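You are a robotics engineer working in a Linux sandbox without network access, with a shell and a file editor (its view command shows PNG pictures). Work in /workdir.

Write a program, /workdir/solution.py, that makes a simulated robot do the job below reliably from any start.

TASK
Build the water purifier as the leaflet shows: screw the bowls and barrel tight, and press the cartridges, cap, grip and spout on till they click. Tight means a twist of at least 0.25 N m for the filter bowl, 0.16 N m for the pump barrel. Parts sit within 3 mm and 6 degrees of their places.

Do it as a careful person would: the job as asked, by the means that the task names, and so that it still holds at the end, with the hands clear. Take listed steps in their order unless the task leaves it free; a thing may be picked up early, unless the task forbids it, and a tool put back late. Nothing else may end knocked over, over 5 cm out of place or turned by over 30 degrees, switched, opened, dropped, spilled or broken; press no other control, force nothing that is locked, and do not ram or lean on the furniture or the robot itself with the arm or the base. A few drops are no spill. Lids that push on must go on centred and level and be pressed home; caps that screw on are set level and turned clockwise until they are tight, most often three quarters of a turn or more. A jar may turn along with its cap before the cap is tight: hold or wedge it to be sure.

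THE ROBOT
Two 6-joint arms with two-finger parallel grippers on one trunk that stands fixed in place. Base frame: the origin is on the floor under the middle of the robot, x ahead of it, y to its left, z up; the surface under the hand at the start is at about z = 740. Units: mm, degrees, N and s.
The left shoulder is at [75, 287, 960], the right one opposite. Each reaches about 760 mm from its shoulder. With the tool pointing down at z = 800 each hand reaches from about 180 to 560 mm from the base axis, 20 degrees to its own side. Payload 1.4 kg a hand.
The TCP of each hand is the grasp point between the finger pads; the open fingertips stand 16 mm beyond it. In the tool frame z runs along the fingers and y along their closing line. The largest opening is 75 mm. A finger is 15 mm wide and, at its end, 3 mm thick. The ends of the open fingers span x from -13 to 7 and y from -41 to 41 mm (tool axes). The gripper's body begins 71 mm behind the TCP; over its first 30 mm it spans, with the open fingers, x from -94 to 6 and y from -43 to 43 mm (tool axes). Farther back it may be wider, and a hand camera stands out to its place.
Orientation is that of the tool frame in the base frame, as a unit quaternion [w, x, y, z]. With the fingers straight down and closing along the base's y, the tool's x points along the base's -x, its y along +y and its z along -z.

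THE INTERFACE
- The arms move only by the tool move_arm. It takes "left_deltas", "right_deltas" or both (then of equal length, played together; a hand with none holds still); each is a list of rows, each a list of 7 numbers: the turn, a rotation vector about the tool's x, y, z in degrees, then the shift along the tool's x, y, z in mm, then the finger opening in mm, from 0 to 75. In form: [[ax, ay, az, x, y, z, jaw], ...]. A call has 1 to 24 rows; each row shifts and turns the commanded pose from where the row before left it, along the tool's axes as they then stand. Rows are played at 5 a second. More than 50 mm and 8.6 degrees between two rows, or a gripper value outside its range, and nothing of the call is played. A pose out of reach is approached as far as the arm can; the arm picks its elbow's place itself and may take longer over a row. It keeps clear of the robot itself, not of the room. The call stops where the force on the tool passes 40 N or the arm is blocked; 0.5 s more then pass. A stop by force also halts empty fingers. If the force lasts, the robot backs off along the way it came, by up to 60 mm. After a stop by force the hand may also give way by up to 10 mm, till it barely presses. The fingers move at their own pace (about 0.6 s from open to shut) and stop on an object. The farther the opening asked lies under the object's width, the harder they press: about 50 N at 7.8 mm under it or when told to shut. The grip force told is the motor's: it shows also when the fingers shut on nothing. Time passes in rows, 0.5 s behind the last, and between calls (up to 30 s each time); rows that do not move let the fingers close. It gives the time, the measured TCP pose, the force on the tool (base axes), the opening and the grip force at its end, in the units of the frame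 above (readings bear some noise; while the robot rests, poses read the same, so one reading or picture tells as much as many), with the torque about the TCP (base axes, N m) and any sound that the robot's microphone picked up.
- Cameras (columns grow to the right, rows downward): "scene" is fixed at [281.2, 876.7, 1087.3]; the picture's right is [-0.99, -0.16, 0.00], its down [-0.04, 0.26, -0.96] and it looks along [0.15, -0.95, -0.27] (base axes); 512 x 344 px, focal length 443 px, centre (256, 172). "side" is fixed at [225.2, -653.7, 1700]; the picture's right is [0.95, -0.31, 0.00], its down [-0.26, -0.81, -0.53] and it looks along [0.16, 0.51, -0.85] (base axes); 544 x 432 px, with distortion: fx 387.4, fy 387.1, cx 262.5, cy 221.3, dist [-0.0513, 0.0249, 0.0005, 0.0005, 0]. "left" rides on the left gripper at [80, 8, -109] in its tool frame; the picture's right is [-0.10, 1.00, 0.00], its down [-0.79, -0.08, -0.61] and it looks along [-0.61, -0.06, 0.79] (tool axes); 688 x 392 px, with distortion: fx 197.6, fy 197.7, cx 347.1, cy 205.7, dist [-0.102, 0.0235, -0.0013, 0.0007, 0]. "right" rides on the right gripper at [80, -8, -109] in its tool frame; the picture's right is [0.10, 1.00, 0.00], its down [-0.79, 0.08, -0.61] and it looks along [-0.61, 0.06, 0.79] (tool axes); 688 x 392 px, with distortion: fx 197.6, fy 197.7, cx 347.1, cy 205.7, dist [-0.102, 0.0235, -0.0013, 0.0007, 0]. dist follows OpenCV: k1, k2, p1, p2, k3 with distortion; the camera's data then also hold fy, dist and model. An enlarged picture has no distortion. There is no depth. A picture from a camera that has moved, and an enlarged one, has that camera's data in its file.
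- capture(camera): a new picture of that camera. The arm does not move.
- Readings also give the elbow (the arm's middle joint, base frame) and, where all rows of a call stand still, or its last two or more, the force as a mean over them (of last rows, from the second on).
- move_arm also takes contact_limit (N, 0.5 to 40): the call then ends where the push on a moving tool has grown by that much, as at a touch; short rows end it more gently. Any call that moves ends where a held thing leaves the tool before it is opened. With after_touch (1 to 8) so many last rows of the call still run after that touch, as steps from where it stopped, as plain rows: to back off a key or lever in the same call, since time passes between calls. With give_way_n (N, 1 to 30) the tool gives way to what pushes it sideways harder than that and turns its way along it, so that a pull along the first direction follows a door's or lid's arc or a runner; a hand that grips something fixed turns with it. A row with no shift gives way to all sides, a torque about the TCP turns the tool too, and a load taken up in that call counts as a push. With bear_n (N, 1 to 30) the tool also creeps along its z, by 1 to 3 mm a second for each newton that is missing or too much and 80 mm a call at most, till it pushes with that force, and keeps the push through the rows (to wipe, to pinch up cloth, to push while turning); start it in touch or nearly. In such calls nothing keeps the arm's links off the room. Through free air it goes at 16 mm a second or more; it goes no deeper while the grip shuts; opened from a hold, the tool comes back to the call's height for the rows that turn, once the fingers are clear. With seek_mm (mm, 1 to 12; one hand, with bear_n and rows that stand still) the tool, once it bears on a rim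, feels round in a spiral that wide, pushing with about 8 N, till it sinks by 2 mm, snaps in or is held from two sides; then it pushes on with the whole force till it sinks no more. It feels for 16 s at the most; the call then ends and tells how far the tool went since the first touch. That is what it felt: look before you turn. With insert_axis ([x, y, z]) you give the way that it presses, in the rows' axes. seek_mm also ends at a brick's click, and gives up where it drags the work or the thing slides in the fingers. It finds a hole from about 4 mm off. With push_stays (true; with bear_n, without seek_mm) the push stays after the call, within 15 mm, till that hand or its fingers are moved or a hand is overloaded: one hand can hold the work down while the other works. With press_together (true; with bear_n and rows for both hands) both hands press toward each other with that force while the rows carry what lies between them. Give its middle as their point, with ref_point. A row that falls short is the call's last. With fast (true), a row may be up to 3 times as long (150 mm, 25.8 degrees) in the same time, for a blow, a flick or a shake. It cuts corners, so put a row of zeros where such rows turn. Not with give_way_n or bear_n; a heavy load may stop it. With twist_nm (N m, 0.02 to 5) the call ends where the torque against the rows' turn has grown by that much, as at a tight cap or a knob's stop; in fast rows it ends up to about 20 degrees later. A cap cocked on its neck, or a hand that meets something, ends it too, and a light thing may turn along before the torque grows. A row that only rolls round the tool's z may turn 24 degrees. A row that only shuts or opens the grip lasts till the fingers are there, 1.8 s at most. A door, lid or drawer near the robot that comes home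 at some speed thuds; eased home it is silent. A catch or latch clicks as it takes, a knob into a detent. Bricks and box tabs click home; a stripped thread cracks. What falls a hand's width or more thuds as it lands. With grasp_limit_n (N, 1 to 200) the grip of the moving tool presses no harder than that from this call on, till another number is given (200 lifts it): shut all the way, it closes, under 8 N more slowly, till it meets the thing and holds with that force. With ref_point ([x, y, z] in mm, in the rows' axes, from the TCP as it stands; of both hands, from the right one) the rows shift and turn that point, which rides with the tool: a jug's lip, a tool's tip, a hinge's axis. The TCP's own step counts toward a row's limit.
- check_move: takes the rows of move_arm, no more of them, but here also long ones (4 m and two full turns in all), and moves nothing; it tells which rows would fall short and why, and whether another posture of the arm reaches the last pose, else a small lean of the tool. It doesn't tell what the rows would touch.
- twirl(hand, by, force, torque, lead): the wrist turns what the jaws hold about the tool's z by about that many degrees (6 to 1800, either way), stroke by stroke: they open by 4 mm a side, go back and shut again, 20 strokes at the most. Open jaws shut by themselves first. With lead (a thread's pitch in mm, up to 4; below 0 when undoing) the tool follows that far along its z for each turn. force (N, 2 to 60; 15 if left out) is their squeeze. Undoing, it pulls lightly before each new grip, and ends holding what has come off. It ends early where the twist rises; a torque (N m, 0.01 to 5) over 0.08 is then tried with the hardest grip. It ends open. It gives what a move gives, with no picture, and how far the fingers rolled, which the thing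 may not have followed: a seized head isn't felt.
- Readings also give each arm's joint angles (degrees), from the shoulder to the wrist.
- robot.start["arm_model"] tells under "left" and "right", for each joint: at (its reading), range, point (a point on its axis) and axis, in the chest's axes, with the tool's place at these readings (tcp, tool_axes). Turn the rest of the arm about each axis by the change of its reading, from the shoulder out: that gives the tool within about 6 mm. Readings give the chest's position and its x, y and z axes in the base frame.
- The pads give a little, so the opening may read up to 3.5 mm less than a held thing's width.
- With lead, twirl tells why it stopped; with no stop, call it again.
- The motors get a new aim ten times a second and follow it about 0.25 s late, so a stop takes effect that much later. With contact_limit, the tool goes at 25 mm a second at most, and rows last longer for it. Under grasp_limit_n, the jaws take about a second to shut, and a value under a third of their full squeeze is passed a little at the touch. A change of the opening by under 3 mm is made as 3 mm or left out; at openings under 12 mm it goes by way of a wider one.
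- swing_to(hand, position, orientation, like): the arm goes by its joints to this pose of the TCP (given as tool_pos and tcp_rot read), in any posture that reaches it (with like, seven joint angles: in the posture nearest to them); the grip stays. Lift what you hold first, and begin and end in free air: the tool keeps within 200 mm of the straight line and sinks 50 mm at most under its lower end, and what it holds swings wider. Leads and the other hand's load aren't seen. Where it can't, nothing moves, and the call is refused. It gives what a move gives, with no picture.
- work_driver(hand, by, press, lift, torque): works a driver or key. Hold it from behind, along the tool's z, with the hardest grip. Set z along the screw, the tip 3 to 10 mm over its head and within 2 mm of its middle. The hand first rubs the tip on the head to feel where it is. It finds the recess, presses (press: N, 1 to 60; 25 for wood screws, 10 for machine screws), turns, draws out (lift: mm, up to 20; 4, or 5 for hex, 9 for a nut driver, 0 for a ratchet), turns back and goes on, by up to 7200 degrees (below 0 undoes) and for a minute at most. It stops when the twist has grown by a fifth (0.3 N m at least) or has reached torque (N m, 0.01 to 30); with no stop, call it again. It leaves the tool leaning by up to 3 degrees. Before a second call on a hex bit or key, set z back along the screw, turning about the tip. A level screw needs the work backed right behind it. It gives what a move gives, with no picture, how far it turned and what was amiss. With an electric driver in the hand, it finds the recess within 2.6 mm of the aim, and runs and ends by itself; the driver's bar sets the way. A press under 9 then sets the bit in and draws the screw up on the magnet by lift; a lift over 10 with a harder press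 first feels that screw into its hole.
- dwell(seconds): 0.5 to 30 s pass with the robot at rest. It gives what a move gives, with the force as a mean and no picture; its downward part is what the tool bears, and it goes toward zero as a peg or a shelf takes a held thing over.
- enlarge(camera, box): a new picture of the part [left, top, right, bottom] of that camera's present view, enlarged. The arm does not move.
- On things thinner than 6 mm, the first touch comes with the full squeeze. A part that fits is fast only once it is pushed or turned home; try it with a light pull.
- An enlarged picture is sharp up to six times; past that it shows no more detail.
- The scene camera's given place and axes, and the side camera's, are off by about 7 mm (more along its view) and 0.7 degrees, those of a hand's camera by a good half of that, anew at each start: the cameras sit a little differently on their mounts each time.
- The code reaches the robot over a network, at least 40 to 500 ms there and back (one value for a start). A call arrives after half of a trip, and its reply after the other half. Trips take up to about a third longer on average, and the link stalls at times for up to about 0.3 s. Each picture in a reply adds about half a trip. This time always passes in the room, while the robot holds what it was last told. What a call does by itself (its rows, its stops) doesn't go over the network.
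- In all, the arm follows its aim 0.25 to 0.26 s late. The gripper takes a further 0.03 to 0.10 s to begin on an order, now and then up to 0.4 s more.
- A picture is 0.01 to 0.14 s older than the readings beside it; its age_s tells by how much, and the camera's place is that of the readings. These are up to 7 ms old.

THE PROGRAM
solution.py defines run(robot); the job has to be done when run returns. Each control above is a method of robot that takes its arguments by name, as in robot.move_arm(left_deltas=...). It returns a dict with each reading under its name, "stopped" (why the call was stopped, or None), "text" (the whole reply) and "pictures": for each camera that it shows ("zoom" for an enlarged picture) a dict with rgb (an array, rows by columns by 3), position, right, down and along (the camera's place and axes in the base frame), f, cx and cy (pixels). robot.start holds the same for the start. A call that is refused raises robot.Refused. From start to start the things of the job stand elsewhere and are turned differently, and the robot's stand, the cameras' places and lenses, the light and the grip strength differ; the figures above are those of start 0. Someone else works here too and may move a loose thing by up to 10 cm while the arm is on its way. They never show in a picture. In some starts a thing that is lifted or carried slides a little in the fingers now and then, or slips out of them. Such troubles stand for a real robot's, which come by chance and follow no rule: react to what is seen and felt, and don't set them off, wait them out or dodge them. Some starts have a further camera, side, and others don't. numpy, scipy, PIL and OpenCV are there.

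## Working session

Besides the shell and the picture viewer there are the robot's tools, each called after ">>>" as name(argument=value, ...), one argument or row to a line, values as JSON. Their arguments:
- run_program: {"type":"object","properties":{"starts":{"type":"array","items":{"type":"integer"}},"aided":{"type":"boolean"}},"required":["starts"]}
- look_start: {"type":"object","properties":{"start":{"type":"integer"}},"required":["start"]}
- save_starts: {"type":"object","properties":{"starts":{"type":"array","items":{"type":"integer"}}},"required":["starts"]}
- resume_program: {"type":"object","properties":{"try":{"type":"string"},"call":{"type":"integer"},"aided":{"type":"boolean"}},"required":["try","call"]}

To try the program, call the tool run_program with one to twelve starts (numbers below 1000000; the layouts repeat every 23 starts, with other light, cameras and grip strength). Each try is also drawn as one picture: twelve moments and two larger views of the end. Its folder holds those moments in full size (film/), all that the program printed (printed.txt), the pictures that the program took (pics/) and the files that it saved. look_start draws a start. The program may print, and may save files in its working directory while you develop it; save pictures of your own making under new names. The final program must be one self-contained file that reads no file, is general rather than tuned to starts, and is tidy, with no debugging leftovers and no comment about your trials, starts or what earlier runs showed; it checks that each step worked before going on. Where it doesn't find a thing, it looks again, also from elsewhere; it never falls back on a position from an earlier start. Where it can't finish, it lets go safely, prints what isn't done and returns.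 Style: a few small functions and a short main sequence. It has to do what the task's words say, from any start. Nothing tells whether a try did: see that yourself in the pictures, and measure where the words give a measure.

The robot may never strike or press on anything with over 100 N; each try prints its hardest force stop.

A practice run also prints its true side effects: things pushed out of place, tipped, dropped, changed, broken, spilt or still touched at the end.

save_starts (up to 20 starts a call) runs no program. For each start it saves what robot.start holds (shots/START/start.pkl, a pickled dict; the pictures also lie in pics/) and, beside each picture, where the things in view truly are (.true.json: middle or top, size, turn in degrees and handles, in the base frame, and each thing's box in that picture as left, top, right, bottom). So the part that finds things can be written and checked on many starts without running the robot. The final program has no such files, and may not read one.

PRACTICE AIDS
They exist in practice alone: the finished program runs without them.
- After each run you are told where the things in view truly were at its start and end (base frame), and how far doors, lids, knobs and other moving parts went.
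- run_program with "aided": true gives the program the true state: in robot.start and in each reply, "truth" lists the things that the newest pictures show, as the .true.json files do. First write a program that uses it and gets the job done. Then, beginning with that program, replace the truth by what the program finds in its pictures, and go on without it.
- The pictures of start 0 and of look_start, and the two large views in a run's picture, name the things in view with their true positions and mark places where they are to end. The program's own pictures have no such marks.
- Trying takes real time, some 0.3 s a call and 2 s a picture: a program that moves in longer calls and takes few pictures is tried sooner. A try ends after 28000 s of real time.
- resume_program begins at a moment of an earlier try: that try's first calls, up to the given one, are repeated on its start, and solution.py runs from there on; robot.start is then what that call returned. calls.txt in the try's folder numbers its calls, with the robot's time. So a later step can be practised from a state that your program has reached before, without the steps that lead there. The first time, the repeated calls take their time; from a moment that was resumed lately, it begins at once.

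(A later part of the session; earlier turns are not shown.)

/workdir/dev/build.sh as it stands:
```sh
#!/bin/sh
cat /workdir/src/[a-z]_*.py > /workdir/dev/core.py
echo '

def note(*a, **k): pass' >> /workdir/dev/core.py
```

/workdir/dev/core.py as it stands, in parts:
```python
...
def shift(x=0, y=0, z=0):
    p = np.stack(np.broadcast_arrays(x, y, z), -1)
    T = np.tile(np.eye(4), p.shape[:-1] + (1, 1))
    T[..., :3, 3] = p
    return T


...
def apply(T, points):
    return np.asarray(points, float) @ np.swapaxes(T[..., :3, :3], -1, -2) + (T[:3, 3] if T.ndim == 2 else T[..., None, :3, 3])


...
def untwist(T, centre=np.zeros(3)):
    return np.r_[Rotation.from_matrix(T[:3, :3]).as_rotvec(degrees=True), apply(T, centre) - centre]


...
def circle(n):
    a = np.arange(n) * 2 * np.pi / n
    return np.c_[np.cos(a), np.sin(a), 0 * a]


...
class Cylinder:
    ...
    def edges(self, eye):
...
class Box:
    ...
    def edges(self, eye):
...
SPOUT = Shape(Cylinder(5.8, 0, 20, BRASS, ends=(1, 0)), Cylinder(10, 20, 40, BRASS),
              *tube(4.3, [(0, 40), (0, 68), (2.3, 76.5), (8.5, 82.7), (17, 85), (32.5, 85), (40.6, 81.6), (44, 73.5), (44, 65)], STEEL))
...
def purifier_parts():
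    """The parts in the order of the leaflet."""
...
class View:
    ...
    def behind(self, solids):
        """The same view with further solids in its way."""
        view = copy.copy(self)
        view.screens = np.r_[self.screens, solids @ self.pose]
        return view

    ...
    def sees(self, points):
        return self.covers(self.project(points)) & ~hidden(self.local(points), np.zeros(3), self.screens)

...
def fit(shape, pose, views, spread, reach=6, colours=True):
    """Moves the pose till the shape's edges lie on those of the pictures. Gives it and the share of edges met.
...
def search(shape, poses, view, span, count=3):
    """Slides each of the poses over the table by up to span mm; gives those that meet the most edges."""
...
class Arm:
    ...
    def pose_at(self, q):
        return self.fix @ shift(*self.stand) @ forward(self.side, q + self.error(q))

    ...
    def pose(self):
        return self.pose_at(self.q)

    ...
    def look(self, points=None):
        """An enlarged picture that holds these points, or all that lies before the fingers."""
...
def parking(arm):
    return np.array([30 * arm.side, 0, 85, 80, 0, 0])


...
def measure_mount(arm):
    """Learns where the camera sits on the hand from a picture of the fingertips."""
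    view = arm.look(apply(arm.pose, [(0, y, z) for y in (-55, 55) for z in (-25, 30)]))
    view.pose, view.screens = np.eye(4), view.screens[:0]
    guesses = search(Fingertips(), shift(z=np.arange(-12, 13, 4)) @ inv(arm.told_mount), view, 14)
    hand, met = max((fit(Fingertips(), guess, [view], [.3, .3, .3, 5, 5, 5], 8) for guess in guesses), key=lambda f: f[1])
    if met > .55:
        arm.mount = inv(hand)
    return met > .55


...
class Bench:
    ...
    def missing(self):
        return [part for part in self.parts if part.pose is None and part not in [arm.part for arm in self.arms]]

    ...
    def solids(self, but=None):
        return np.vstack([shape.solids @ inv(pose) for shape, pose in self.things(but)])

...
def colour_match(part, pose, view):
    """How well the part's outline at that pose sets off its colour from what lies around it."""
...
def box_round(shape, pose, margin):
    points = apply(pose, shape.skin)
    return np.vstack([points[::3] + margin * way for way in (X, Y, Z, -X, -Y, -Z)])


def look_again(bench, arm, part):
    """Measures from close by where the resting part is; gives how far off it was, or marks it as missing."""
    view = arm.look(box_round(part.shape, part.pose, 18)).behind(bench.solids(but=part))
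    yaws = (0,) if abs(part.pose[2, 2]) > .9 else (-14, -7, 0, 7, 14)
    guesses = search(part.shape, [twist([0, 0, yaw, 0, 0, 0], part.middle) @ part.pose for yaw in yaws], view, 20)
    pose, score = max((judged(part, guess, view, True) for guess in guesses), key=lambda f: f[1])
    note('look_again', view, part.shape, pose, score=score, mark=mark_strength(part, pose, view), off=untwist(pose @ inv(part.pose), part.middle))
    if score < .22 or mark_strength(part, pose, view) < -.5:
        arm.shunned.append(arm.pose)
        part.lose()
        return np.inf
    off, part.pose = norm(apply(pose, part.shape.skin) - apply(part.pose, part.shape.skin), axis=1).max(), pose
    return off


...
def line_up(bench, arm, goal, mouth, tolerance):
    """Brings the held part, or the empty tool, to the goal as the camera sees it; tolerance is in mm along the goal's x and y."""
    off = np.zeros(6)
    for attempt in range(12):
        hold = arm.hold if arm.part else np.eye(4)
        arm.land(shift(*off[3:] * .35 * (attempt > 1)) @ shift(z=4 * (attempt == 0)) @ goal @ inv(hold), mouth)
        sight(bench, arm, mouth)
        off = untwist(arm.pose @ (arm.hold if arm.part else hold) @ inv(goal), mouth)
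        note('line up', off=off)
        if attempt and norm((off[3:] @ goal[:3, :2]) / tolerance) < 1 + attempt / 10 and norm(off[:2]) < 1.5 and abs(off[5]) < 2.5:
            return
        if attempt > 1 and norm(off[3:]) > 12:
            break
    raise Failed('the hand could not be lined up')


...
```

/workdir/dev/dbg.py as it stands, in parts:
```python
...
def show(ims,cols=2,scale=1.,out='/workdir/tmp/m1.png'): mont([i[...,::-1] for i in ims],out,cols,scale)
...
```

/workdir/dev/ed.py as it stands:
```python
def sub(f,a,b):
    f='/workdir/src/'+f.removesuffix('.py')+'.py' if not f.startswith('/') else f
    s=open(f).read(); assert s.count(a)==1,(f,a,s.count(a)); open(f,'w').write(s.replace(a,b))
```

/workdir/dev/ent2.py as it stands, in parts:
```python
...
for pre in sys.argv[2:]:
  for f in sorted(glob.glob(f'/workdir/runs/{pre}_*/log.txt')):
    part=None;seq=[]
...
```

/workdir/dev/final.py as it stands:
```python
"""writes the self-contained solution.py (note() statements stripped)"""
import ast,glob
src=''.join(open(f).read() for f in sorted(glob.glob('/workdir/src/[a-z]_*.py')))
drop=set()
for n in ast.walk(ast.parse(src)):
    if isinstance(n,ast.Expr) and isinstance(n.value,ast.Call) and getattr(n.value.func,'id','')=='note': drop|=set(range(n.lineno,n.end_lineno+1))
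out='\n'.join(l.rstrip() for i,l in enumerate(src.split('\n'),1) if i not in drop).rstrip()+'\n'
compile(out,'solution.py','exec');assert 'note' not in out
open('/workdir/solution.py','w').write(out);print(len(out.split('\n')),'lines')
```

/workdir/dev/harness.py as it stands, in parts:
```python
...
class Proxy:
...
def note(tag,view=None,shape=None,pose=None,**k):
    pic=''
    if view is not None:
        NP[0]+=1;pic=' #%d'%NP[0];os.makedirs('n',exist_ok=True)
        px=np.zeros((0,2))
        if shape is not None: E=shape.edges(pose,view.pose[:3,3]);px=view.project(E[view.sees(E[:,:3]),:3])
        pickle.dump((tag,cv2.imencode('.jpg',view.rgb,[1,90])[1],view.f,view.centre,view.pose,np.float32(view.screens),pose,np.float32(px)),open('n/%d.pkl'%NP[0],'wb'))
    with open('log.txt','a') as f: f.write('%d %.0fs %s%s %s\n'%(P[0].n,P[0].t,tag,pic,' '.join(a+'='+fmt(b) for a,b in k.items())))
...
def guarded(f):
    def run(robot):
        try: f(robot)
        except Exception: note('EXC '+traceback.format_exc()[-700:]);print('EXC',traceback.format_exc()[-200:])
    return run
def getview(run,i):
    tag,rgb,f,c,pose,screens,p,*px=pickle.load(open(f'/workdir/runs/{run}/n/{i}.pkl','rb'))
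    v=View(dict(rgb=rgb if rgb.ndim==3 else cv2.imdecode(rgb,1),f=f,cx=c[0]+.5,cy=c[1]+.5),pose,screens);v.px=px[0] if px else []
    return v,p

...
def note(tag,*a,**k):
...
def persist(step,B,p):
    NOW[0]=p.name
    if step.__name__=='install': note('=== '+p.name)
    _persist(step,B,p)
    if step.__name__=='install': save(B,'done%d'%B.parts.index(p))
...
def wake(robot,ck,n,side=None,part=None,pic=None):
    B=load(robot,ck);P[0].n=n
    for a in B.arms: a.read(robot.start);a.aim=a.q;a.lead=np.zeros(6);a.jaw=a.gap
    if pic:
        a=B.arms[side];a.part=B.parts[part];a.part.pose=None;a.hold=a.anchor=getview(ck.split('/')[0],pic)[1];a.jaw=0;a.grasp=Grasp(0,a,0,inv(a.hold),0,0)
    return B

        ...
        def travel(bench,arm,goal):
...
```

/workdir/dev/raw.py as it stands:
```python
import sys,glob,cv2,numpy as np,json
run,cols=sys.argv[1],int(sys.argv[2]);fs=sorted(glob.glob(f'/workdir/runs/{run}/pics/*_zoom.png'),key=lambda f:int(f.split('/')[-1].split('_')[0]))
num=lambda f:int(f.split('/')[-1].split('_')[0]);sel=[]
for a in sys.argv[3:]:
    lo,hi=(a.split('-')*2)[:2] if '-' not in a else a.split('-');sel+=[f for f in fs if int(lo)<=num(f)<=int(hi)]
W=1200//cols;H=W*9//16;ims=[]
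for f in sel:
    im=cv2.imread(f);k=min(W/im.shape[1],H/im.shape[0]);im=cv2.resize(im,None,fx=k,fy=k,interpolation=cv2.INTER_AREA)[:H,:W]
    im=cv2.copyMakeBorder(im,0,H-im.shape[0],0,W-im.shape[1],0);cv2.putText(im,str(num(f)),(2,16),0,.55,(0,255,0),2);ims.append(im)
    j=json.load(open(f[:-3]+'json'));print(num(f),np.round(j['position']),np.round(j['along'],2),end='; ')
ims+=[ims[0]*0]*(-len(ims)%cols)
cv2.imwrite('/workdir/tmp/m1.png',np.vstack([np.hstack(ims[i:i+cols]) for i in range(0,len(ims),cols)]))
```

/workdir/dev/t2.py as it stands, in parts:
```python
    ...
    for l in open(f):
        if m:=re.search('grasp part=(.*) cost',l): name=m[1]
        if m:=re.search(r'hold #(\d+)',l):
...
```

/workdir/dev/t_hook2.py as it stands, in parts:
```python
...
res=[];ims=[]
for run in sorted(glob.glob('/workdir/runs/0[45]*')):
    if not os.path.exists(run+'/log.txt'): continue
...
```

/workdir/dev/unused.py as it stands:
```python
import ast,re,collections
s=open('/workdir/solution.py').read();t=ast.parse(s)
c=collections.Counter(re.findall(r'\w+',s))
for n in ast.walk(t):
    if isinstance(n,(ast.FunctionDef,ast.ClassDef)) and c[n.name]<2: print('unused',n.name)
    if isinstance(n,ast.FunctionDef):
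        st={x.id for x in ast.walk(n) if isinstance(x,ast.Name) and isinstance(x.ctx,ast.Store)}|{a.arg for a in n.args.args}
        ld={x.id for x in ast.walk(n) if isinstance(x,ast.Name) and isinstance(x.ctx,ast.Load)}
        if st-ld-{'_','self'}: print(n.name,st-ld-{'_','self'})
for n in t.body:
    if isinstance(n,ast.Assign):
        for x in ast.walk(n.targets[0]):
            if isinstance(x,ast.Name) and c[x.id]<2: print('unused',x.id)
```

View /workdir/tmp/m1.png

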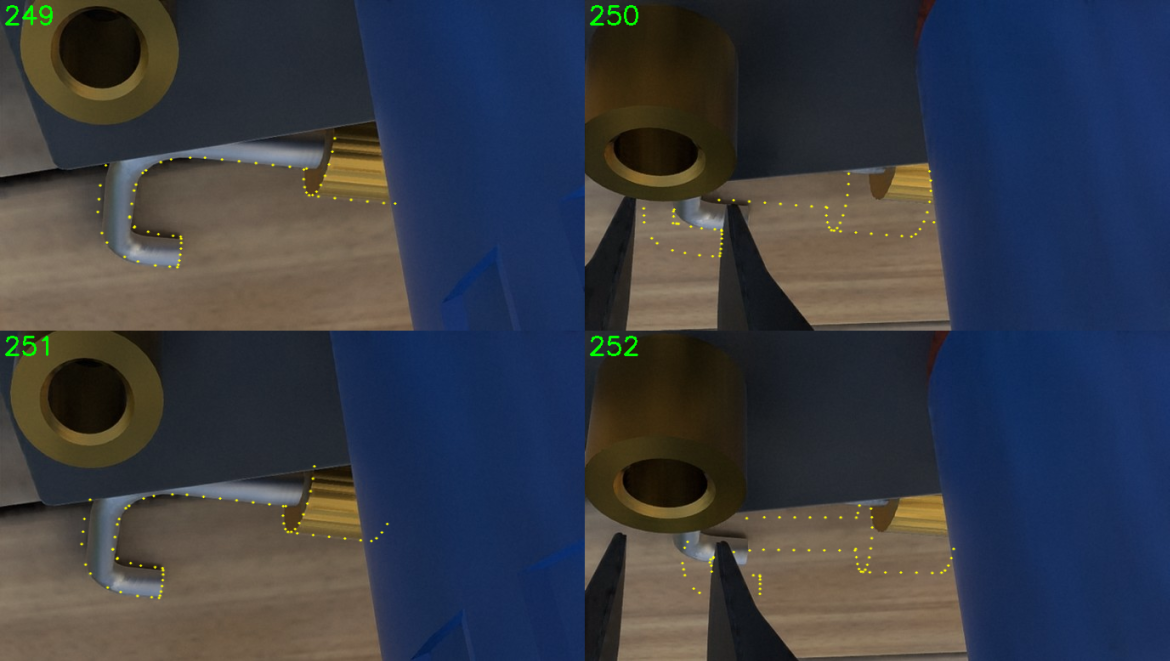

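```bash
cd /workdir/dev; python3 - <<'E'
import ed
ed.sub('i_hands','''    """Measures from close by where the resting part is; gives how far off it was, or marks it as missing."""
    view = arm.look(box_round(part.shape, part.pose, 18)).behind(bench.solids(but=part))
''','''    """Measures from close by where the resting part is, unless it is mostly hidden; gives how far off it was, or marks it as missing."""
    view = arm.look(box_round(part.shape, part.pose, 18)).behind(bench.solids(but=part))
    note('visible', share=view.sees(part.shape.edges(part.pose, view.pose[:3, 3])[:, :3]).mean())
    if view.sees(part.shape.edges(part.pose, view.pose[:3, 3])[:, :3]).mean() < .35:
        return 0
''')
ed.sub('i_hands','''for guess in guesses), key=lambda f: f[1])
    note('look_again\'''','''for guess in [part.pose, *guesses]), key=lambda f: f[1])
    note('look_again\'''')
ed.sub('j_fit','''    off = np.zeros(6)
    for attempt in range(12):''','''    off, drift = np.zeros(6), np.zeros(3)
    for attempt in range(12):''')
ed.sub('j_fit','''shift(*off[3:] * .35 * (attempt > 1))''','''shift(*off[3:] * .35 * (attempt > 1) - drift)''')
ed.sub('j_fit','''        note('line up', off=off)
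''','''        drift += .25 * off[3:].clip(-2, 2) * (attempt > 2)
        note('line up', off=off)
''')
E
sh build.sh; cd ..; cat > solution.py <<'E'
import sys; sys.path.insert(0,'/workdir/dev')
from harness import *
def f(robot):
    B=wake(robot,'059_start144/done9',1106)
    core.persist(core.install,B,B.parts[10]);print('done')
    for arm in B.arms: travel(B,arm,arm.pose_at(parking(arm)))
run=guarded(f)
E
ls runs/059_start144/*.ck; cd dev; cat > vis.py <<'E'
from harness import *
import re,glob,sys
shapes={p.name:p.shape for p in purifier_parts()};out=[]
for d in sorted(glob.glob('/workdir/runs/%s_*'%sys.argv[1])):
    name=None
    for l in open(d+'/log.txt'):
        if m:=re.search(r' grasp part=(.*) cost',l): name,k=m[1],0
        if (m:=re.search(r'look_again #(\d+) score=(\S+) mark=(\S+)',l)) and name and (k:=k+1)<3:
            v,p=getview(d.split('/')[-1],int(m[1]));s=v.sees(shapes[name].edges(p,v.pose[:3,3])[:,:3]).mean()
            out.append((round(s,2),float(m[2]),d[-3:],m[1],name,k))
print(len(out));[print(o) for o in sorted(out)[:24] if o[2]!='144'];print('low score');[print(o) for o in sorted(out,key=lambda o:o[1])[:26] if o[2]!='144']
E
python3 vis.py 059
```

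```text
runs/059_start144/done0.ck
runs/059_start144/done1.ck
runs/059_start144/done2.ck
runs/059_start144/done3.ck
runs/059_start144/done4.ck
runs/059_start144/done5.ck
runs/059_start144/done6.ck
runs/059_start144/done7.ck
runs/059_start144/done8.ck
runs/059_start144/done9.ck
runs/059_start144/ready.ck
464
(np.float64(0.39), 0.95, '154', '92', 'bowl', 1)
(np.float64(0.59), 0.63, '159', '151', 'piston', 2)
(np.float64(0.59), 0.66, '146', '147', 'piston', 1)
(np.float64(0.59), 0.69, '146', '148', 'piston', 2)
(np.float64(0.59), 0.7, '141', '155', 'piston', 1)
(np.float64(0.59), 0.72, '145', '135', 'piston', 2)
(np.float64(0.59), 0.72, '154', '130', 'piston', 1)
low score
(np.float64(1.0), 0.05, '139', '2', 'bowl', 1)
(np.float64(1.0), 0.06, '142', '102', 'bowl', 1)
(np.float64(1.0), 0.07, '146', '62', 'carbon cartridge', 1)
(np.float64(1.0), 0.09, '147', '89', 'bowl', 1)
(np.float64(1.0), 0.26, '155', '193', 'spout', 1)
(np.float64(1.0), 0.27, '146', '189', 'spout', 2)
(np.float64(1.0), 0.28, '155', '194', 'spout', 2)
(np.float64(1.0), 0.29, '138', '40', 'sediment cartridge', 2)
(np.float64(1.0), 0.31, '146', '188', 'spout', 1)
(np.float64(0.98), 0.31, '159', '15', 'spout', 1)
(np.float64(1.0), 0.32, '146', '46', 'sediment cartridge', 2)
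(np.float64(0.97), 0.32, '159', '16', 'spout', 2)
```

>>> resume_program(
  try="059_start144",
  call=1106,
)

```text
start 144: the program ran to its end; ended at 2507 s after 146 calls; force stops 0; side effects: none; picture: runs/060_start144/film.png
truly, at the start (base frame, mm): bowl seal middle [450.0, -188.0, 752.0], turned -90.0 degrees; bowl seal middle [450.0, -272.0, 752.0], turned -90.0 degrees; pump piston middle [560.0, 310.0, 806.0], turned -90.0 degrees; sediment cartridge middle [311.0, -117.0, 756.0], turned 173.0 degrees; carbon cartridge middle [709.0, -66.0, 756.0], turned -12.0 degrees; filter bowl middle [649.0, 160.0, 767.0], turned -1.0 degrees; filter bowl middle [550.0, -305.0, 767.0], turned 2.0 degrees; pump barrel middle [680.0, 58.0, 756.0], turned -27.0 degrees; barrel cap middle [363.0, 279.0, 747.0], turned 75.0 degrees; pump grip middle [446.0, 123.0, 755.0], turned -127.0 degrees; purifier spout middle [582.0, -28.0, 747.0], turned -17.0 degrees
truly, at the end (base frame, mm): bowl seal middle [510.0, 94.0, 768.0], turned -47.0 degrees; bowl seal middle [510.0, 10.0, 768.0], turned -76.0 degrees; pump piston middle [509.0, 175.0, 842.0], turned -105.0 degrees; sediment cartridge middle [509.0, 95.0, 824.0], turned -155.0 degrees; carbon cartridge middle [510.0, 10.0, 824.0], turned 180.0 degrees; filter bowl middle [510.0, 95.0, 824.0], turned 138.0 degrees; filter bowl middle [510.0, 10.0, 824.0], turned 179.0 degrees; pump barrel middle [510.0, 175.0, 816.0], turned 137.0 degrees; barrel cap middle [510.0, 175.0, 865.0], turned 130.0 degrees; pump grip middle [509.0, 175.0, 909.0], turned -151.0 degrees; purifier spout middle [510.0, -75.0, 811.0], turned -91.0 degrees
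done
```

```bash
cd /workdir/dev; cat > low.py <<'E'
from harness import *
import re,glob,sys
out=[]
for d in sorted(glob.glob('/workdir/runs/0[45]*')):
    if d.split('/')[-1]<'045' or d.endswith('144') or not os.path.exists(d+'/log.txt'): continue
    for l in open(d+'/log.txt'):
        if (m:=re.search(r'look_again #(\d+) score=(\S+) mark=(\S+)',l)) and .11<float(m[2])<.28 and os.path.exists(d+'/n/%s.pkl'%m[1]): out.append((float(m[2]),d.split('/')[-1],int(m[1])))
out.sort();print(len(out));ims=[]
for s,r,i in out[:36]:
    v,p=getview(r,i);im=v.rgb.copy()
    for u in v.px: cv2.circle(im,(int(u[0]),int(u[1])),2,(255,255,0),-1)
    im=cv2.resize(im,(200,114),interpolation=cv2.INTER_AREA);cv2.putText(im,'%.2f %s/%s'%(s,r[:3],r[9:]),(2,12),0,.42,(0,255,0),1);ims.append(im)
show(ims,6)
E
python3 low.py
```

```text
100
```

View /workdir/tmp/m1.png

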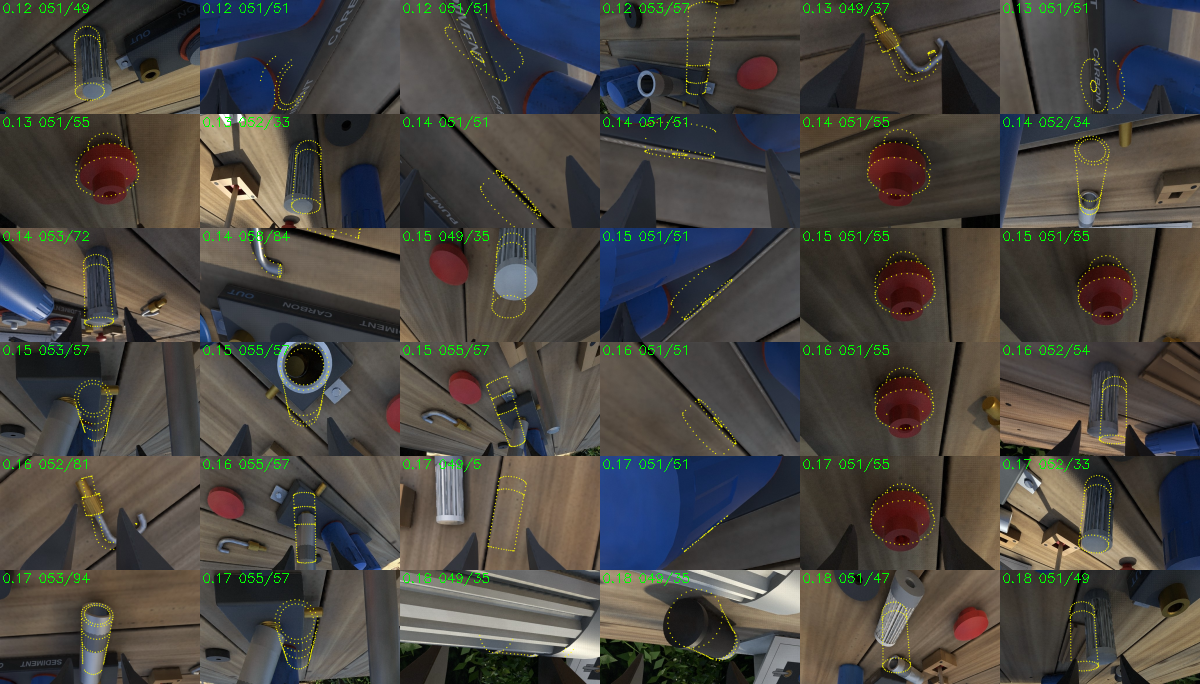

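```bash
cd /workdir/dev; cat > sp.py <<'E'
from harness import *
part=purifier_parts()[-1];ims=[]
for r,i in (('155',193),('155',194),('146',188),('146',189),('159',15),('159',16)):
    v,p=getview('059_start'+r,i);im=v.rgb.copy()
    for u in v.px: cv2.circle(im,(int(u[0]),int(u[1])),1,(255,255,0),-1)
    q,met=fit(SPOUT,p,[v],[.4,.4,6,5,5,1.5],9);q2,met2=fit(SPOUT,p,[v],[6,6,6,5,5,4],9)
    print(r,i,'met %.2f free %.2f colour %.2f'%(met,met2,colour_match(part,p,v)),untwist(q2@inv(p),apply(p,SPOUT.middle)),'px/mm %.1f'%(v.f/norm(v.pose[:3,3]-p[:3,3])))
    ims.append(cv2.resize(im,(400,228),interpolation=cv2.INTER_AREA))
show(ims,3)
E
python3 sp.py
```

```text
155 193 met 0.39 free 0.37 colour 0.48 [-0.26 -0.93  0.68  0.59 -0.57 -0.73] px/mm 2.3
155 194 met 0.44 free 0.48 colour 0.41 [ 0.31 -1.13  0.44  0.63 -0.65 -0.59] px/mm 3.2
146 188 met 0.40 free 0.43 colour 0.71 [ 0.12 -0.26 -3.01  0.03  0.27 -2.31] px/mm 2.3
146 189 met 0.34 free 0.39 colour 0.66 [ 1.66  2.62  2.37  0.32  0.28 -0.47] px/mm 2.5
159 15 met 0.42 free 0.45 colour 0.61 [-1.03 -0.87  0.09  1.39 -2.42 -2.11] px/mm 3.1
159 16 met 0.47 free 0.46 colour 0.61 [ 0.03  0.1  -0.15 -0.02 -0.06 -0.08] px/mm 3.7
```

View /workdir/tmp/m1.png

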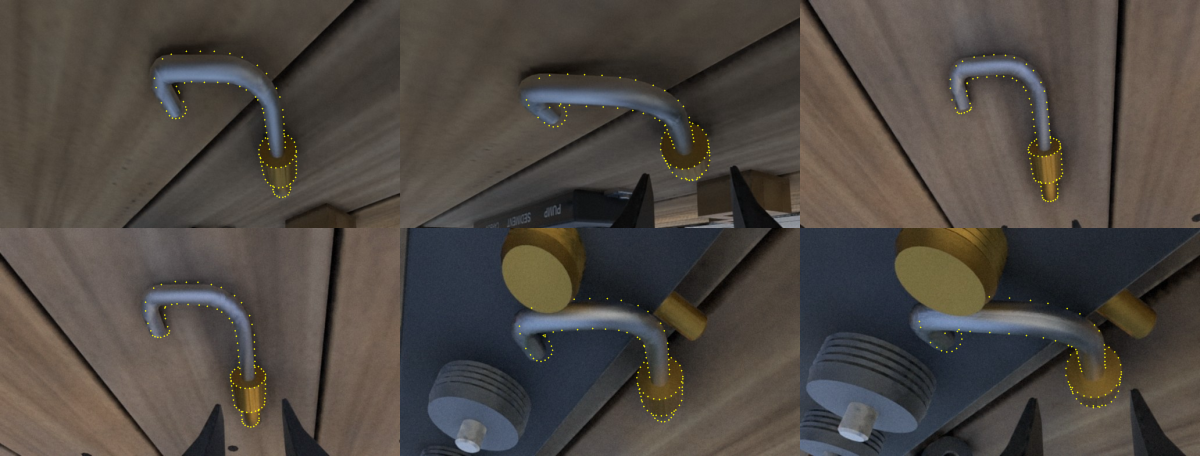

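```bash
cd /workdir/dev; python3 - <<'E'
import ed
ed.sub('i_hands','''    if score < .22 or''','''    if score < (.18 if part.keyed else .22) or''')
ed.sub('i_hands','''    note('visible', share=view.sees(part.shape.edges(part.pose, view.pose[:3, 3])[:, :3]).mean())
''','')
E
sh build.sh; cd ..; python3 dev/final.py; python3 dev/unused.py; cp solution.py tmp/final_v2.py; rm -rf tmp/src_061; cp -r src tmp/src_061; head -20 solution.py
```

```text
1789 lines
lower_piston {'bench'}
unused run
edges {'eye'}
edges {'eye'}
"""Builds the water purifier with two soft arms and their hand cameras.

All poses are 4x4 matrices in mm, in the frame of the purifier's base: the origin lies on the table under
its middle, y points to its pump end and z up. A part's own z runs from its lower end to its upper end.
"""
import collections
import contextlib
import copy
import itertools

import cv2
import numpy as np
from numpy.linalg import inv, norm
from scipy.optimize import least_squares
from scipy.spatial.transform import Rotation


class Failed(Exception):
    """A step did not work."""
```

>>> run_program(
  starts=[167,140,143,148,149,150,151,152,156,157,158,160],
)

```text
start 167: the program ran to its end; ended at 1985 s after 916 calls; force stops 0; side effects: wp bowl0 on the floor; picture: runs/061_start167/film.png
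truly, at the start (base frame, mm): bowl seal middle [450.0, -188.0, 752.0], turned -90.0 degrees; bowl seal middle [450.0, -272.0, 752.0], turned -90.0 degrees; pump piston middle [560.0, 310.0, 806.0], turned -90.0 degrees; sediment cartridge middle [311.0, -117.0, 756.0], turned 173.0 degrees; carbon cartridge middle [709.0, -66.0, 756.0], turned -12.0 degrees; filter bowl middle [649.0, 160.0, 767.0], turned -1.0 degrees; filter bowl middle [550.0, -305.0, 767.0], turned 2.0 degrees; pump barrel middle [680.0, 58.0, 756.0], turned -27.0 degrees; barrel cap middle [363.0, 279.0, 747.0], turned 75.0 degrees; pump grip middle [446.0, 123.0, 755.0], turned -127.0 degrees; purifier spout middle [582.0, -28.0, 747.0], turned -17.0 degrees
truly, at the end (base frame, mm): bowl seal middle [509.0, 94.0, 768.0], turned -64.0 degrees; bowl seal middle [510.0, 10.0, 768.0], turned -40.0 degrees; pump piston middle [560.0, 310.0, 806.0], turned -90.0 degrees; sediment cartridge middle [510.0, 94.0, 824.0], turned -145.0 degrees; carbon cartridge middle [510.0, 9.0, 824.0], turned 61.0 degrees; filter bowl middle [617.0, 1388.0, 27.0], turned -3.0 degrees; filter bowl middle [550.0, -305.0, 767.0], turned 2.0 degrees; pump barrel middle [347.0, -22.0, 790.0], turned 74.0 degrees; barrel cap middle [363.0, 279.0, 747.0], turned 75.0 degrees; pump grip middle [420.0, -106.0, 755.0], turned 159.0 degrees; purifier spout middle [582.0, -28.0, 747.0], turned -17.0 degrees
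Trying again: the bowl slipped out of the fingers.
Trying again: not to be found: bowl.
Trying again: not to be found: bowl.
Trying again: not to be found: bowl.
Trying again: not to be found: bowl.
Trying again: not to be found: bowl.
Trying again: not to be found: bowl.
Trying again: not to be found: bowl.
Trying again: not to be found: bowl.
Trying again: not to be found: bowl.
Stopped: the bowl could not be fitted. Not fitted: bowl, bowl, barrel, piston, cap, grip, spout

start 140: the program ran to its end; ended at 2137 s after 1151 calls; force stops 1, the hardest at 40 N; side effects: none; picture: runs/061_start140/film.png
truly, at the start (base frame, mm): bowl seal middle [500.0, -288.0, 752.0], turned -90.0 degrees; bowl seal middle [500.0, -372.0, 752.0], turned -90.0 degrees; pump piston middle [610.0, 210.0, 806.0], turned -90.0 degrees; sediment cartridge middle [611.0, -280.0, 756.0], turned -104.0 degrees; carbon cartridge middle [423.0, -98.0, 756.0], turned -29.0 degrees; filter bowl middle [640.0, -72.0, 767.0], turned -82.0 degrees; filter bowl middle [425.0, -472.0, 767.0], turned -46.0 degrees; pump barrel middle [451.0, 238.0, 756.0], turned 45.0 degrees; barrel cap middle [389.0, 0.0, 747.0], turned -22.0 degrees; pump grip middle [722.0, 67.0, 755.0], turned 97.0 degrees; purifier spout middle [592.0, 306.0, 747.0], turned -20.0 degrees
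truly, at the end (base frame, mm): bowl seal middle [559.0, -6.0, 768.0], turned -68.0 degrees; bowl seal middle [559.0, -90.0, 768.0], turned -81.0 degrees; pump piston middle [560.0, 75.0, 842.0], turned -102.0 degrees; sediment cartridge middle [560.0, -6.0, 824.0], turned 153.0 degrees; carbon cartridge middle [560.0, -91.0, 824.0], turned 140.0 degrees; filter bowl middle [560.0, -5.0, 824.0], turned -130.0 degrees; filter bowl middle [560.0, -90.0, 824.0], turned -131.0 degrees; pump barrel middle [560.0, 75.0, 816.0], turned 169.0 degrees; barrel cap middle [560.0, 75.0, 865.0], turned 38.0 degrees; pump grip middle [560.0, 75.0, 909.0], turned 98.0 degrees; purifier spout middle [560.0, -175.0, 811.0], turned -90.0 degrees
The purifier is built.

start 143: the program ran to its end; ended at 1957 s after 1022 calls; force stops 0; side effects: none; picture: runs/061_start143/film.png
truly, at the start (base frame, mm): bowl seal middle [450.0, -338.0, 752.0], turned -90.0 degrees; bowl seal middle [450.0, -422.0, 752.0], turned -90.0 degrees; pump piston middle [560.0, 160.0, 806.0], turned -90.0 degrees; sediment cartridge middle [617.0, -194.0, 756.0], turned 6.0 degrees; carbon cartridge middle [322.0, -473.0, 756.0], turned -34.0 degrees; filter bowl middle [651.0, -330.0, 767.0], turned -155.0 degrees; filter bowl middle [520.0, -407.0, 767.0], turned -119.0 degrees; pump barrel middle [627.0, -66.0, 756.0], turned 81.0 degrees; barrel cap middle [424.0, -63.0, 747.0], turned 99.0 degrees; pump grip middle [455.0, 377.0, 755.0], turned 132.0 degrees; purifier spout middle [673.0, 195.0, 747.0], turned 173.0 degrees
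truly, at the end (base frame, mm): bowl seal middle [509.0, -55.0, 768.0], turned -63.0 degrees; bowl seal middle [509.0, -140.0, 768.0], turned -38.0 degrees; pump piston middle [510.0, 25.0, 842.0], turned -105.0 degrees; sediment cartridge middle [510.0, -56.0, 824.0], turned -111.0 degrees; carbon cartridge middle [511.0, -140.0, 824.0], turned 147.0 degrees; filter bowl middle [510.0, -55.0, 824.0], turned -163.0 degrees; filter bowl middle [510.0, -140.0, 824.0], turned -112.0 degrees; pump barrel middle [510.0, 25.0, 816.0], turned -165.0 degrees; barrel cap middle [510.0, 25.0, 865.0], turned 164.0 degrees; pump grip middle [510.0, 25.0, 909.0], turned 147.0 degrees; purifier spout middle [510.0, -225.0, 811.0], turned -90.0 degrees
The purifier is built.

start 148: the program ran to its end; ended at 2325 s after 1105 calls; force stops 0; side effects: none; picture: runs/061_start148/film.png
truly, at the start (base frame, mm): bowl seal middle [450.0, -388.0, 752.0], turned -90.0 degrees; bowl seal middle [450.0, -472.0, 752.0], turned -90.0 degrees; pump piston middle [560.0, 110.0, 806.0], turned -90.0 degrees; sediment cartridge middle [443.0, -284.0, 757.0], turned -151.0 degrees; carbon cartridge middle [695.0, -203.0, 756.0], turned -69.0 degrees; filter bowl middle [697.0, -58.0, 767.0], turned 90.0 degrees; filter bowl middle [287.0, -362.0, 767.0], turned 11.0 degrees; pump barrel middle [598.0, -16.0, 756.0], turned 12.0 degrees; barrel cap middle [396.0, 55.0, 747.0], turned 13.0 degrees; pump grip middle [526.0, 284.0, 755.0], turned 149.0 degrees; purifier spout middle [258.0, 62.0, 747.0], turned -139.0 degrees
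truly, at the end (base frame, mm): bowl seal middle [510.0, -105.0, 768.0], turned -54.0 degrees; bowl seal middle [509.0, -190.0, 768.0], turned -105.0 degrees; pump piston middle [510.0, -25.0, 842.0], turned -109.0 degrees; sediment cartridge middle [510.0, -105.0, 824.0], turned -113.0 degrees; carbon cartridge middle [510.0, -190.0, 824.0], turned -174.0 degrees; filter bowl middle [510.0, -105.0, 824.0], turned 127.0 degrees; filter bowl middle [510.0, -190.0, 824.0], turned -129.0 degrees; pump barrel middle [510.0, -25.0, 816.0], turned 82.0 degrees; barrel cap middle [510.0, -25.0, 865.0], turned -45.0 degrees; pump grip middle [510.0, -25.0, 909.0], turned 149.0 degrees; purifier spout middle [510.0, -275.0, 811.0], turned -91.0 degrees
Trying again: the spout cannot be reached.
The purifier is built.

start 149: the program ran to its end; ended at 2706 s after 1227 calls; force stops 0; side effects: none; picture: runs/061_start149/film.png
truly, at the start (base frame, mm): bowl seal middle [450.0, -388.0, 752.0], turned -90.0 degrees; bowl seal middle [450.0, -472.0, 752.0], turned -90.0 degrees; pump piston middle [560.0, 110.0, 806.0], turned -90.0 degrees; sediment cartridge middle [720.0, -470.0, 756.0], turned 126.0 degrees; carbon cartridge middle [264.0, -315.0, 756.0], turned -80.0 degrees; filter bowl middle [613.0, -217.0, 767.0], turned -108.0 degrees; filter bowl middle [586.0, -370.0, 767.0], turned -138.0 degrees; pump barrel middle [630.0, -62.0, 756.0], turned 164.0 degrees; barrel cap middle [383.0, -176.0, 747.0], turned 50.0 degrees; pump grip middle [467.0, 89.0, 755.0], turned -166.0 degrees; purifier spout middle [362.0, 42.0, 747.0], turned 177.0 degrees
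truly, at the end (base frame, mm): bowl seal middle [509.0, -105.0, 768.0], turned -38.0 degrees; bowl seal middle [510.0, -190.0, 768.0], turned -44.0 degrees; pump piston middle [509.0, -25.0, 842.0], turned -110.0 degrees; sediment cartridge middle [510.0, -105.0, 824.0], turned -120.0 degrees; carbon cartridge middle [510.0, -192.0, 825.0], turned -131.0 degrees; filter bowl middle [510.0, -105.0, 824.0], turned 33.0 degrees; filter bowl middle [510.0, -190.0, 824.0], turned 44.0 degrees; pump barrel middle [510.0, -25.0, 816.0], turned 171.0 degrees; barrel cap middle [510.0, -25.0, 865.0], turned 126.0 degrees; pump grip middle [509.0, -25.0, 909.0], turned -170.0 degrees; purifier spout middle [510.0, -275.0, 811.0], turned -88.0 degrees
The purifier is built.

start 150: the program ran to its end; ended at 1892 s after 1120 calls; force stops 0; side effects: none; picture: runs/061_start150/film.png
truly, at the start (base frame, mm): bowl seal middle [450.0, -388.0, 752.0], turned -90.0 degrees; bowl seal middle [450.0, -472.0, 752.0], turned -90.0 degrees; pump piston middle [560.0, 110.0, 806.0], turned -90.0 degrees; sediment cartridge middle [639.0, -414.0, 756.0], turned -101.0 degrees; carbon cartridge middle [767.0, -356.0, 756.0], turned -136.0 degrees; filter bowl middle [310.0, -350.0, 767.0], turned 7.0 degrees; filter bowl middle [454.0, -306.0, 767.0], turned 132.0 degrees; pump barrel middle [306.0, -186.0, 756.0], turned -68.0 degrees; barrel cap middle [406.0, -5.0, 747.0], turned -25.0 degrees; pump grip middle [438.0, 69.0, 755.0], turned 134.0 degrees; purifier spout middle [671.0, -184.0, 747.0], turned 146.0 degrees
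truly, at the end (base frame, mm): bowl seal middle [510.0, -190.0, 768.0], turned -38.0 degrees; bowl seal middle [509.0, -105.0, 768.0], turned -45.0 degrees; pump piston middle [509.0, -25.0, 842.0], turned -96.0 degrees; sediment cartridge middle [510.0, -106.0, 824.0], turned 160.0 degrees; carbon cartridge middle [510.0, -190.0, 824.0], turned 3.0 degrees; filter bowl middle [510.0, -105.0, 824.0], turned 141.0 degrees; filter bowl middle [510.0, -190.0, 824.0], turned 125.0 degrees; pump barrel middle [510.0, -25.0, 816.0], turned -176.0 degrees; barrel cap middle [510.0, -25.0, 865.0], turned -83.0 degrees; pump grip middle [509.0, -25.0, 909.0], turned 106.0 degrees; purifier spout middle [510.0, -275.0, 811.0], turned -90.0 degrees
Trying again: the bowl slipped out of the fingers.
The purifier is built.

start 151: the program ran to its end; ended at 2432 s after 1294 calls; force stops 0; side effects: none; picture: runs/061_start151/film.png
truly, at the start (base frame, mm): bowl seal middle [450.0, -388.0, 752.0], turned -90.0 degrees; bowl seal middle [450.0, -472.0, 752.0], turned -90.0 degrees; pump piston middle [560.0, 110.0, 806.0], turned -90.0 degrees; sediment cartridge middle [578.0, -396.0, 757.0], turned -105.0 degrees; carbon cartridge middle [548.0, -328.0, 757.0], turned -70.0 degrees; filter bowl middle [670.0, -273.0, 767.0], turned 77.0 degrees; filter bowl middle [560.0, -533.0, 767.0], turned 122.0 degrees; pump barrel middle [299.0, 71.0, 756.0], turned -7.0 degrees; barrel cap middle [446.0, -164.0, 747.0], turned -90.0 degrees; pump grip middle [706.0, -35.0, 755.0], turned 146.0 degrees; purifier spout middle [344.0, -91.0, 747.0], turned -58.0 degrees
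truly, at the end (base frame, mm): bowl seal middle [509.0, -106.0, 768.0], turned -53.0 degrees; bowl seal middle [510.0, -191.0, 768.0], turned -50.0 degrees; pump piston middle [509.0, -25.0, 842.0], turned -109.0 degrees; sediment cartridge middle [510.0, -105.0, 824.0], turned -129.0 degrees; carbon cartridge middle [510.0, -191.0, 824.0], turned -156.0 degrees; filter bowl middle [510.0, -105.0, 824.0], turned -180.0 degrees; filter bowl middle [510.0, -190.0, 824.0], turned 36.0 degrees; pump barrel middle [510.0, -25.0, 816.0], turned -53.0 degrees; barrel cap middle [510.0, -25.0, 865.0], turned -69.0 degrees; pump grip middle [509.0, -25.0, 909.0], turned 146.0 degrees; purifier spout middle [510.0, -275.0, 811.0], turned -91.0 degrees
Trying again: the hand does not get down to the grip.
Trying again: the carbon cartridge slipped out of the fingers.
Trying again: the hand could not be lined up.
The purifier is built.

start 152: the program ran to its end; ended at 2097 s after 1175 calls; force stops 1, the hardest at 40 N; side effects: none; picture: runs/061_start152/film.png
truly, at the start (base frame, mm): bowl seal middle [450.0, -288.0, 752.0], turned -90.0 degrees; bowl seal middle [450.0, -372.0, 752.0], turned -90.0 degrees; pump piston middle [560.0, 210.0, 806.0], turned -90.0 degrees; sediment cartridge middle [630.0, -290.0, 756.0], turned -148.0 degrees; carbon cartridge middle [601.0, -443.0, 756.0], turned 51.0 degrees; filter bowl middle [668.0, -95.0, 767.0], turned -143.0 degrees; filter bowl middle [331.0, -361.0, 767.0], turned -12.0 degrees; pump barrel middle [513.0, 178.0, 756.0], turned 45.0 degrees; barrel cap middle [397.0, 163.0, 747.0], turned 29.0 degrees; pump grip middle [419.0, 258.0, 755.0], turned 29.0 degrees; purifier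 spout middle [697.0, 31.0, 747.0], turned -88.0 degrees
truly, at the end (base frame, mm): bowl seal middle [509.0, -6.0, 768.0], turned -52.0 degrees; bowl seal middle [510.0, -90.0, 768.0], turned -50.0 degrees; pump piston middle [510.0, 75.0, 842.0], turned -103.0 degrees; sediment cartridge middle [509.0, -6.0, 825.0], turned -45.0 degrees; carbon cartridge middle [509.0, -90.0, 825.0], turned 121.0 degrees; filter bowl middle [510.0, -5.0, 824.0], turned -164.0 degrees; filter bowl middle [510.0, -90.0, 824.0], turned 145.0 degrees; pump barrel middle [510.0, 75.0, 816.0], turned -136.0 degrees; barrel cap middle [510.0, 75.0, 865.0], turned 88.0 degrees; pump grip middle [510.0, 75.0, 909.0], turned 75.0 degrees; purifier spout middle [510.0, -175.0, 811.0], turned -90.0 degrees
Trying again: the barrel slipped out of the fingers.
The purifier is built.

start 156: the program ran to its end; ended at 2237 s after 1142 calls; force stops 0; side effects: none; picture: runs/061_start156/film.png
truly, at the start (base frame, mm): bowl seal middle [450.0, -338.0, 752.0], turned -90.0 degrees; bowl seal middle [450.0, -422.0, 752.0], turned -90.0 degrees; pump piston middle [560.0, 160.0, 806.0], turned -90.0 degrees; sediment cartridge middle [389.0, -162.0, 756.0], turned 117.0 degrees; carbon cartridge middle [402.0, -262.0, 756.0], turned 178.0 degrees; filter bowl middle [612.0, -256.0, 767.0], turned 129.0 degrees; filter bowl middle [364.0, -526.0, 767.0], turned -169.0 degrees; pump barrel middle [374.0, 38.0, 756.0], turned 142.0 degrees; barrel cap middle [317.0, 127.0, 747.0], turned -109.0 degrees; pump grip middle [591.0, -105.0, 755.0], turned -25.0 degrees; purifier spout middle [628.0, 127.0, 747.0], turned -70.0 degrees
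truly, at the end (base frame, mm): bowl seal middle [510.0, -55.0, 768.0], turned -73.0 degrees; bowl seal middle [509.0, -140.0, 768.0], turned -24.0 degrees; pump piston middle [510.0, 25.0, 842.0], turned -106.0 degrees; sediment cartridge middle [511.0, -55.0, 824.0], turned 42.0 degrees; carbon cartridge middle [511.0, -141.0, 824.0], turned -170.0 degrees; filter bowl middle [510.0, -55.0, 824.0], turned -112.0 degrees; filter bowl middle [510.0, -140.0, 824.0], turned -133.0 degrees; pump barrel middle [510.0, 25.0, 816.0], turned 1.0 degrees; barrel cap middle [510.0, 25.0, 865.0], turned -44.0 degrees; pump grip middle [510.0, 25.0, 909.0], turned 135.0 degrees; purifier spout middle [511.0, -225.0, 811.0], turned -88.0 degrees
Trying again: the right arm was stopped: stopped in row 6 (right hand): the held thing left the tool; the commanded pose is now the measured one.
Trying again: the seal slipped out of the fingers.
The purifier is built.

start 157: the program ran to its end; ended at 1883 s after 1095 calls; force stops 0; side effects: none; picture: runs/061_start157/film.png
truly, at the start (base frame, mm): bowl seal middle [450.0, -88.0, 752.0], turned -90.0 degrees; bowl seal middle [450.0, -172.0, 752.0], turned -90.0 degrees; pump piston middle [560.0, 410.0, 806.0], turned -90.0 degrees; sediment cartridge middle [656.0, -149.0, 756.0], turned 88.0 degrees; carbon cartridge middle [564.0, -124.0, 756.0], turned -120.0 degrees; filter bowl middle [347.0, 33.0, 767.0], turned -52.0 degrees; filter bowl middle [601.0, 41.0, 767.0], turned -104.0 degrees; pump barrel middle [484.0, 408.0, 756.0], turned 79.0 degrees; barrel cap middle [268.0, 281.0, 747.0], turned -58.0 degrees; pump grip middle [343.0, 292.0, 755.0], turned -129.0 degrees; purifier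 spout middle [337.0, 166.0, 747.0], turned -25.0 degrees
truly, at the end (base frame, mm): bowl seal middle [510.0, 111.0, 768.0], turned -137.0 degrees; bowl seal middle [510.0, 195.0, 768.0], turned -143.0 degrees; pump piston middle [510.0, 275.0, 842.0], turned -135.0 degrees; sediment cartridge middle [510.0, 195.0, 824.0], turned -143.0 degrees; carbon cartridge middle [510.0, 110.0, 824.0], turned 55.0 degrees; filter bowl middle [510.0, 110.0, 824.0], turned 9.0 degrees; filter bowl middle [510.0, 195.0, 824.0], turned -127.0 degrees; pump barrel middle [510.0, 275.0, 816.0], turned 0.0 degrees; barrel cap middle [510.0, 275.0, 865.0], turned 57.0 degrees; pump grip middle [510.0, 275.0, 909.0], turned 162.0 degrees; purifier spout middle [510.0, 25.0, 811.0], turned -90.0 degrees
Trying again: the seal has hooked on its boss.
The purifier is built.

start 158: the program ran to its end; ended at 2266 s after 1033 calls; force stops 0; side effects: none; picture: runs/061_start158/film.png
truly, at the start (base frame, mm): bowl seal middle [450.0, -338.0, 752.0], turned -90.0 degrees; bowl seal middle [450.0, -422.0, 752.0], turned -90.0 degrees; pump piston middle [560.0, 160.0, 806.0], turned -90.0 degrees; sediment cartridge middle [533.0, -407.0, 756.0], turned -179.0 degrees; carbon cartridge middle [692.0, -333.0, 756.0], turned 14.0 degrees; filter bowl middle [629.0, -195.0, 767.0], turned 126.0 degrees; filter bowl middle [414.0, -515.0, 767.0], turned 116.0 degrees; pump barrel middle [445.0, 153.0, 756.0], turned -61.0 degrees; barrel cap middle [314.0, -72.0, 747.0], turned -25.0 degrees; pump grip middle [626.0, -49.0, 755.0], turned -146.0 degrees; purifier spout middle [548.0, 300.0, 747.0], turned -87.0 degrees
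truly, at the end (base frame, mm): bowl seal middle [510.0, -55.0, 768.0], turned -82.0 degrees; bowl seal middle [509.0, -140.0, 768.0], turned -95.0 degrees; pump piston middle [509.0, 25.0, 842.0], turned -100.0 degrees; sediment cartridge middle [510.0, -55.0, 824.0], turned -135.0 degrees; carbon cartridge middle [510.0, -141.0, 824.0], turned -127.0 degrees; filter bowl middle [510.0, -55.0, 824.0], turned 135.0 degrees; filter bowl middle [510.0, -140.0, 824.0], turned -149.0 degrees; pump barrel middle [510.0, 25.0, 816.0], turned -97.0 degrees; barrel cap middle [510.0, 25.0, 865.0], turned 79.0 degrees; pump grip middle [509.0, 25.0, 909.0], turned -176.0 degrees; purifier spout middle [510.0, -225.0, 811.0], turned -90.0 degrees
The purifier is built.

start 160: the program ran to its end; ended at 2066 s after 1142 calls; force stops 0; side effects: none; picture: runs/061_start160/film.png
truly, at the start (base frame, mm): bowl seal middle [450.0, -88.0, 752.0], turned -90.0 degrees; bowl seal middle [450.0, -172.0, 752.0], turned -90.0 degrees; pump piston middle [560.0, 410.0, 806.0], turned -90.0 degrees; sediment cartridge middle [422.0, 263.0, 756.0], turned -25.0 degrees; carbon cartridge middle [627.0, -112.0, 756.0], turned 111.0 degrees; filter bowl middle [603.0, -289.0, 767.0], turned -37.0 degrees; filter bowl middle [333.0, 56.0, 767.0], turned -146.0 degrees; pump barrel middle [455.0, 492.0, 756.0], turned 0.0 degrees; barrel cap middle [464.0, 391.0, 747.0], turned 148.0 degrees; pump grip middle [331.0, 505.0, 755.0], turned 8.0 degrees; purifier spout middle [622.0, 156.0, 747.0], turned 22.0 degrees
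truly, at the end (base frame, mm): bowl seal middle [510.0, 110.0, 768.0], turned -130.0 degrees; bowl seal middle [511.0, 195.0, 768.0], turned -132.0 degrees; pump piston middle [510.0, 275.0, 842.0], turned -88.0 degrees; sediment cartridge middle [510.0, 195.0, 824.0], turned -146.0 degrees; carbon cartridge middle [510.0, 110.0, 824.0], turned 48.0 degrees; filter bowl middle [510.0, 110.0, 824.0], turned 91.0 degrees; filter bowl middle [510.0, 195.0, 824.0], turned 142.0 degrees; pump barrel middle [510.0, 275.0, 816.0], turned -77.0 degrees; barrel cap middle [510.0, 275.0, 865.0], turned 152.0 degrees; pump grip middle [510.0, 275.0, 909.0], turned 32.0 degrees; purifier spout middle [498.0, 29.0, 813.0], turned -127.0 degrees
Trying again: the hand could not be lined up.
Trying again: the spout is not on its place.
Trying again: the hand does not get down to the spout.
Stopped: the spout could not be fitted. Not fitted: spout
```

```bash
cd /workdir; L=$(ls runs/061_start160/pics | grep zoom.png | sed 's/_.*//' | sort -n | tail -72 | awk 'NR%2==0' | sed 's/^0*//' | tr '\n' ' '); python3 dev/raw.py 061_start160 6 $L | cut -c1-100
```

```text
957 [404. 352. 920.] [ 0.77 -0.55 -0.3 ]; 970 [219. 576. 863.] [ 0.83 -0.47 -0.3 ]; 977 [218. 569. 8
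```

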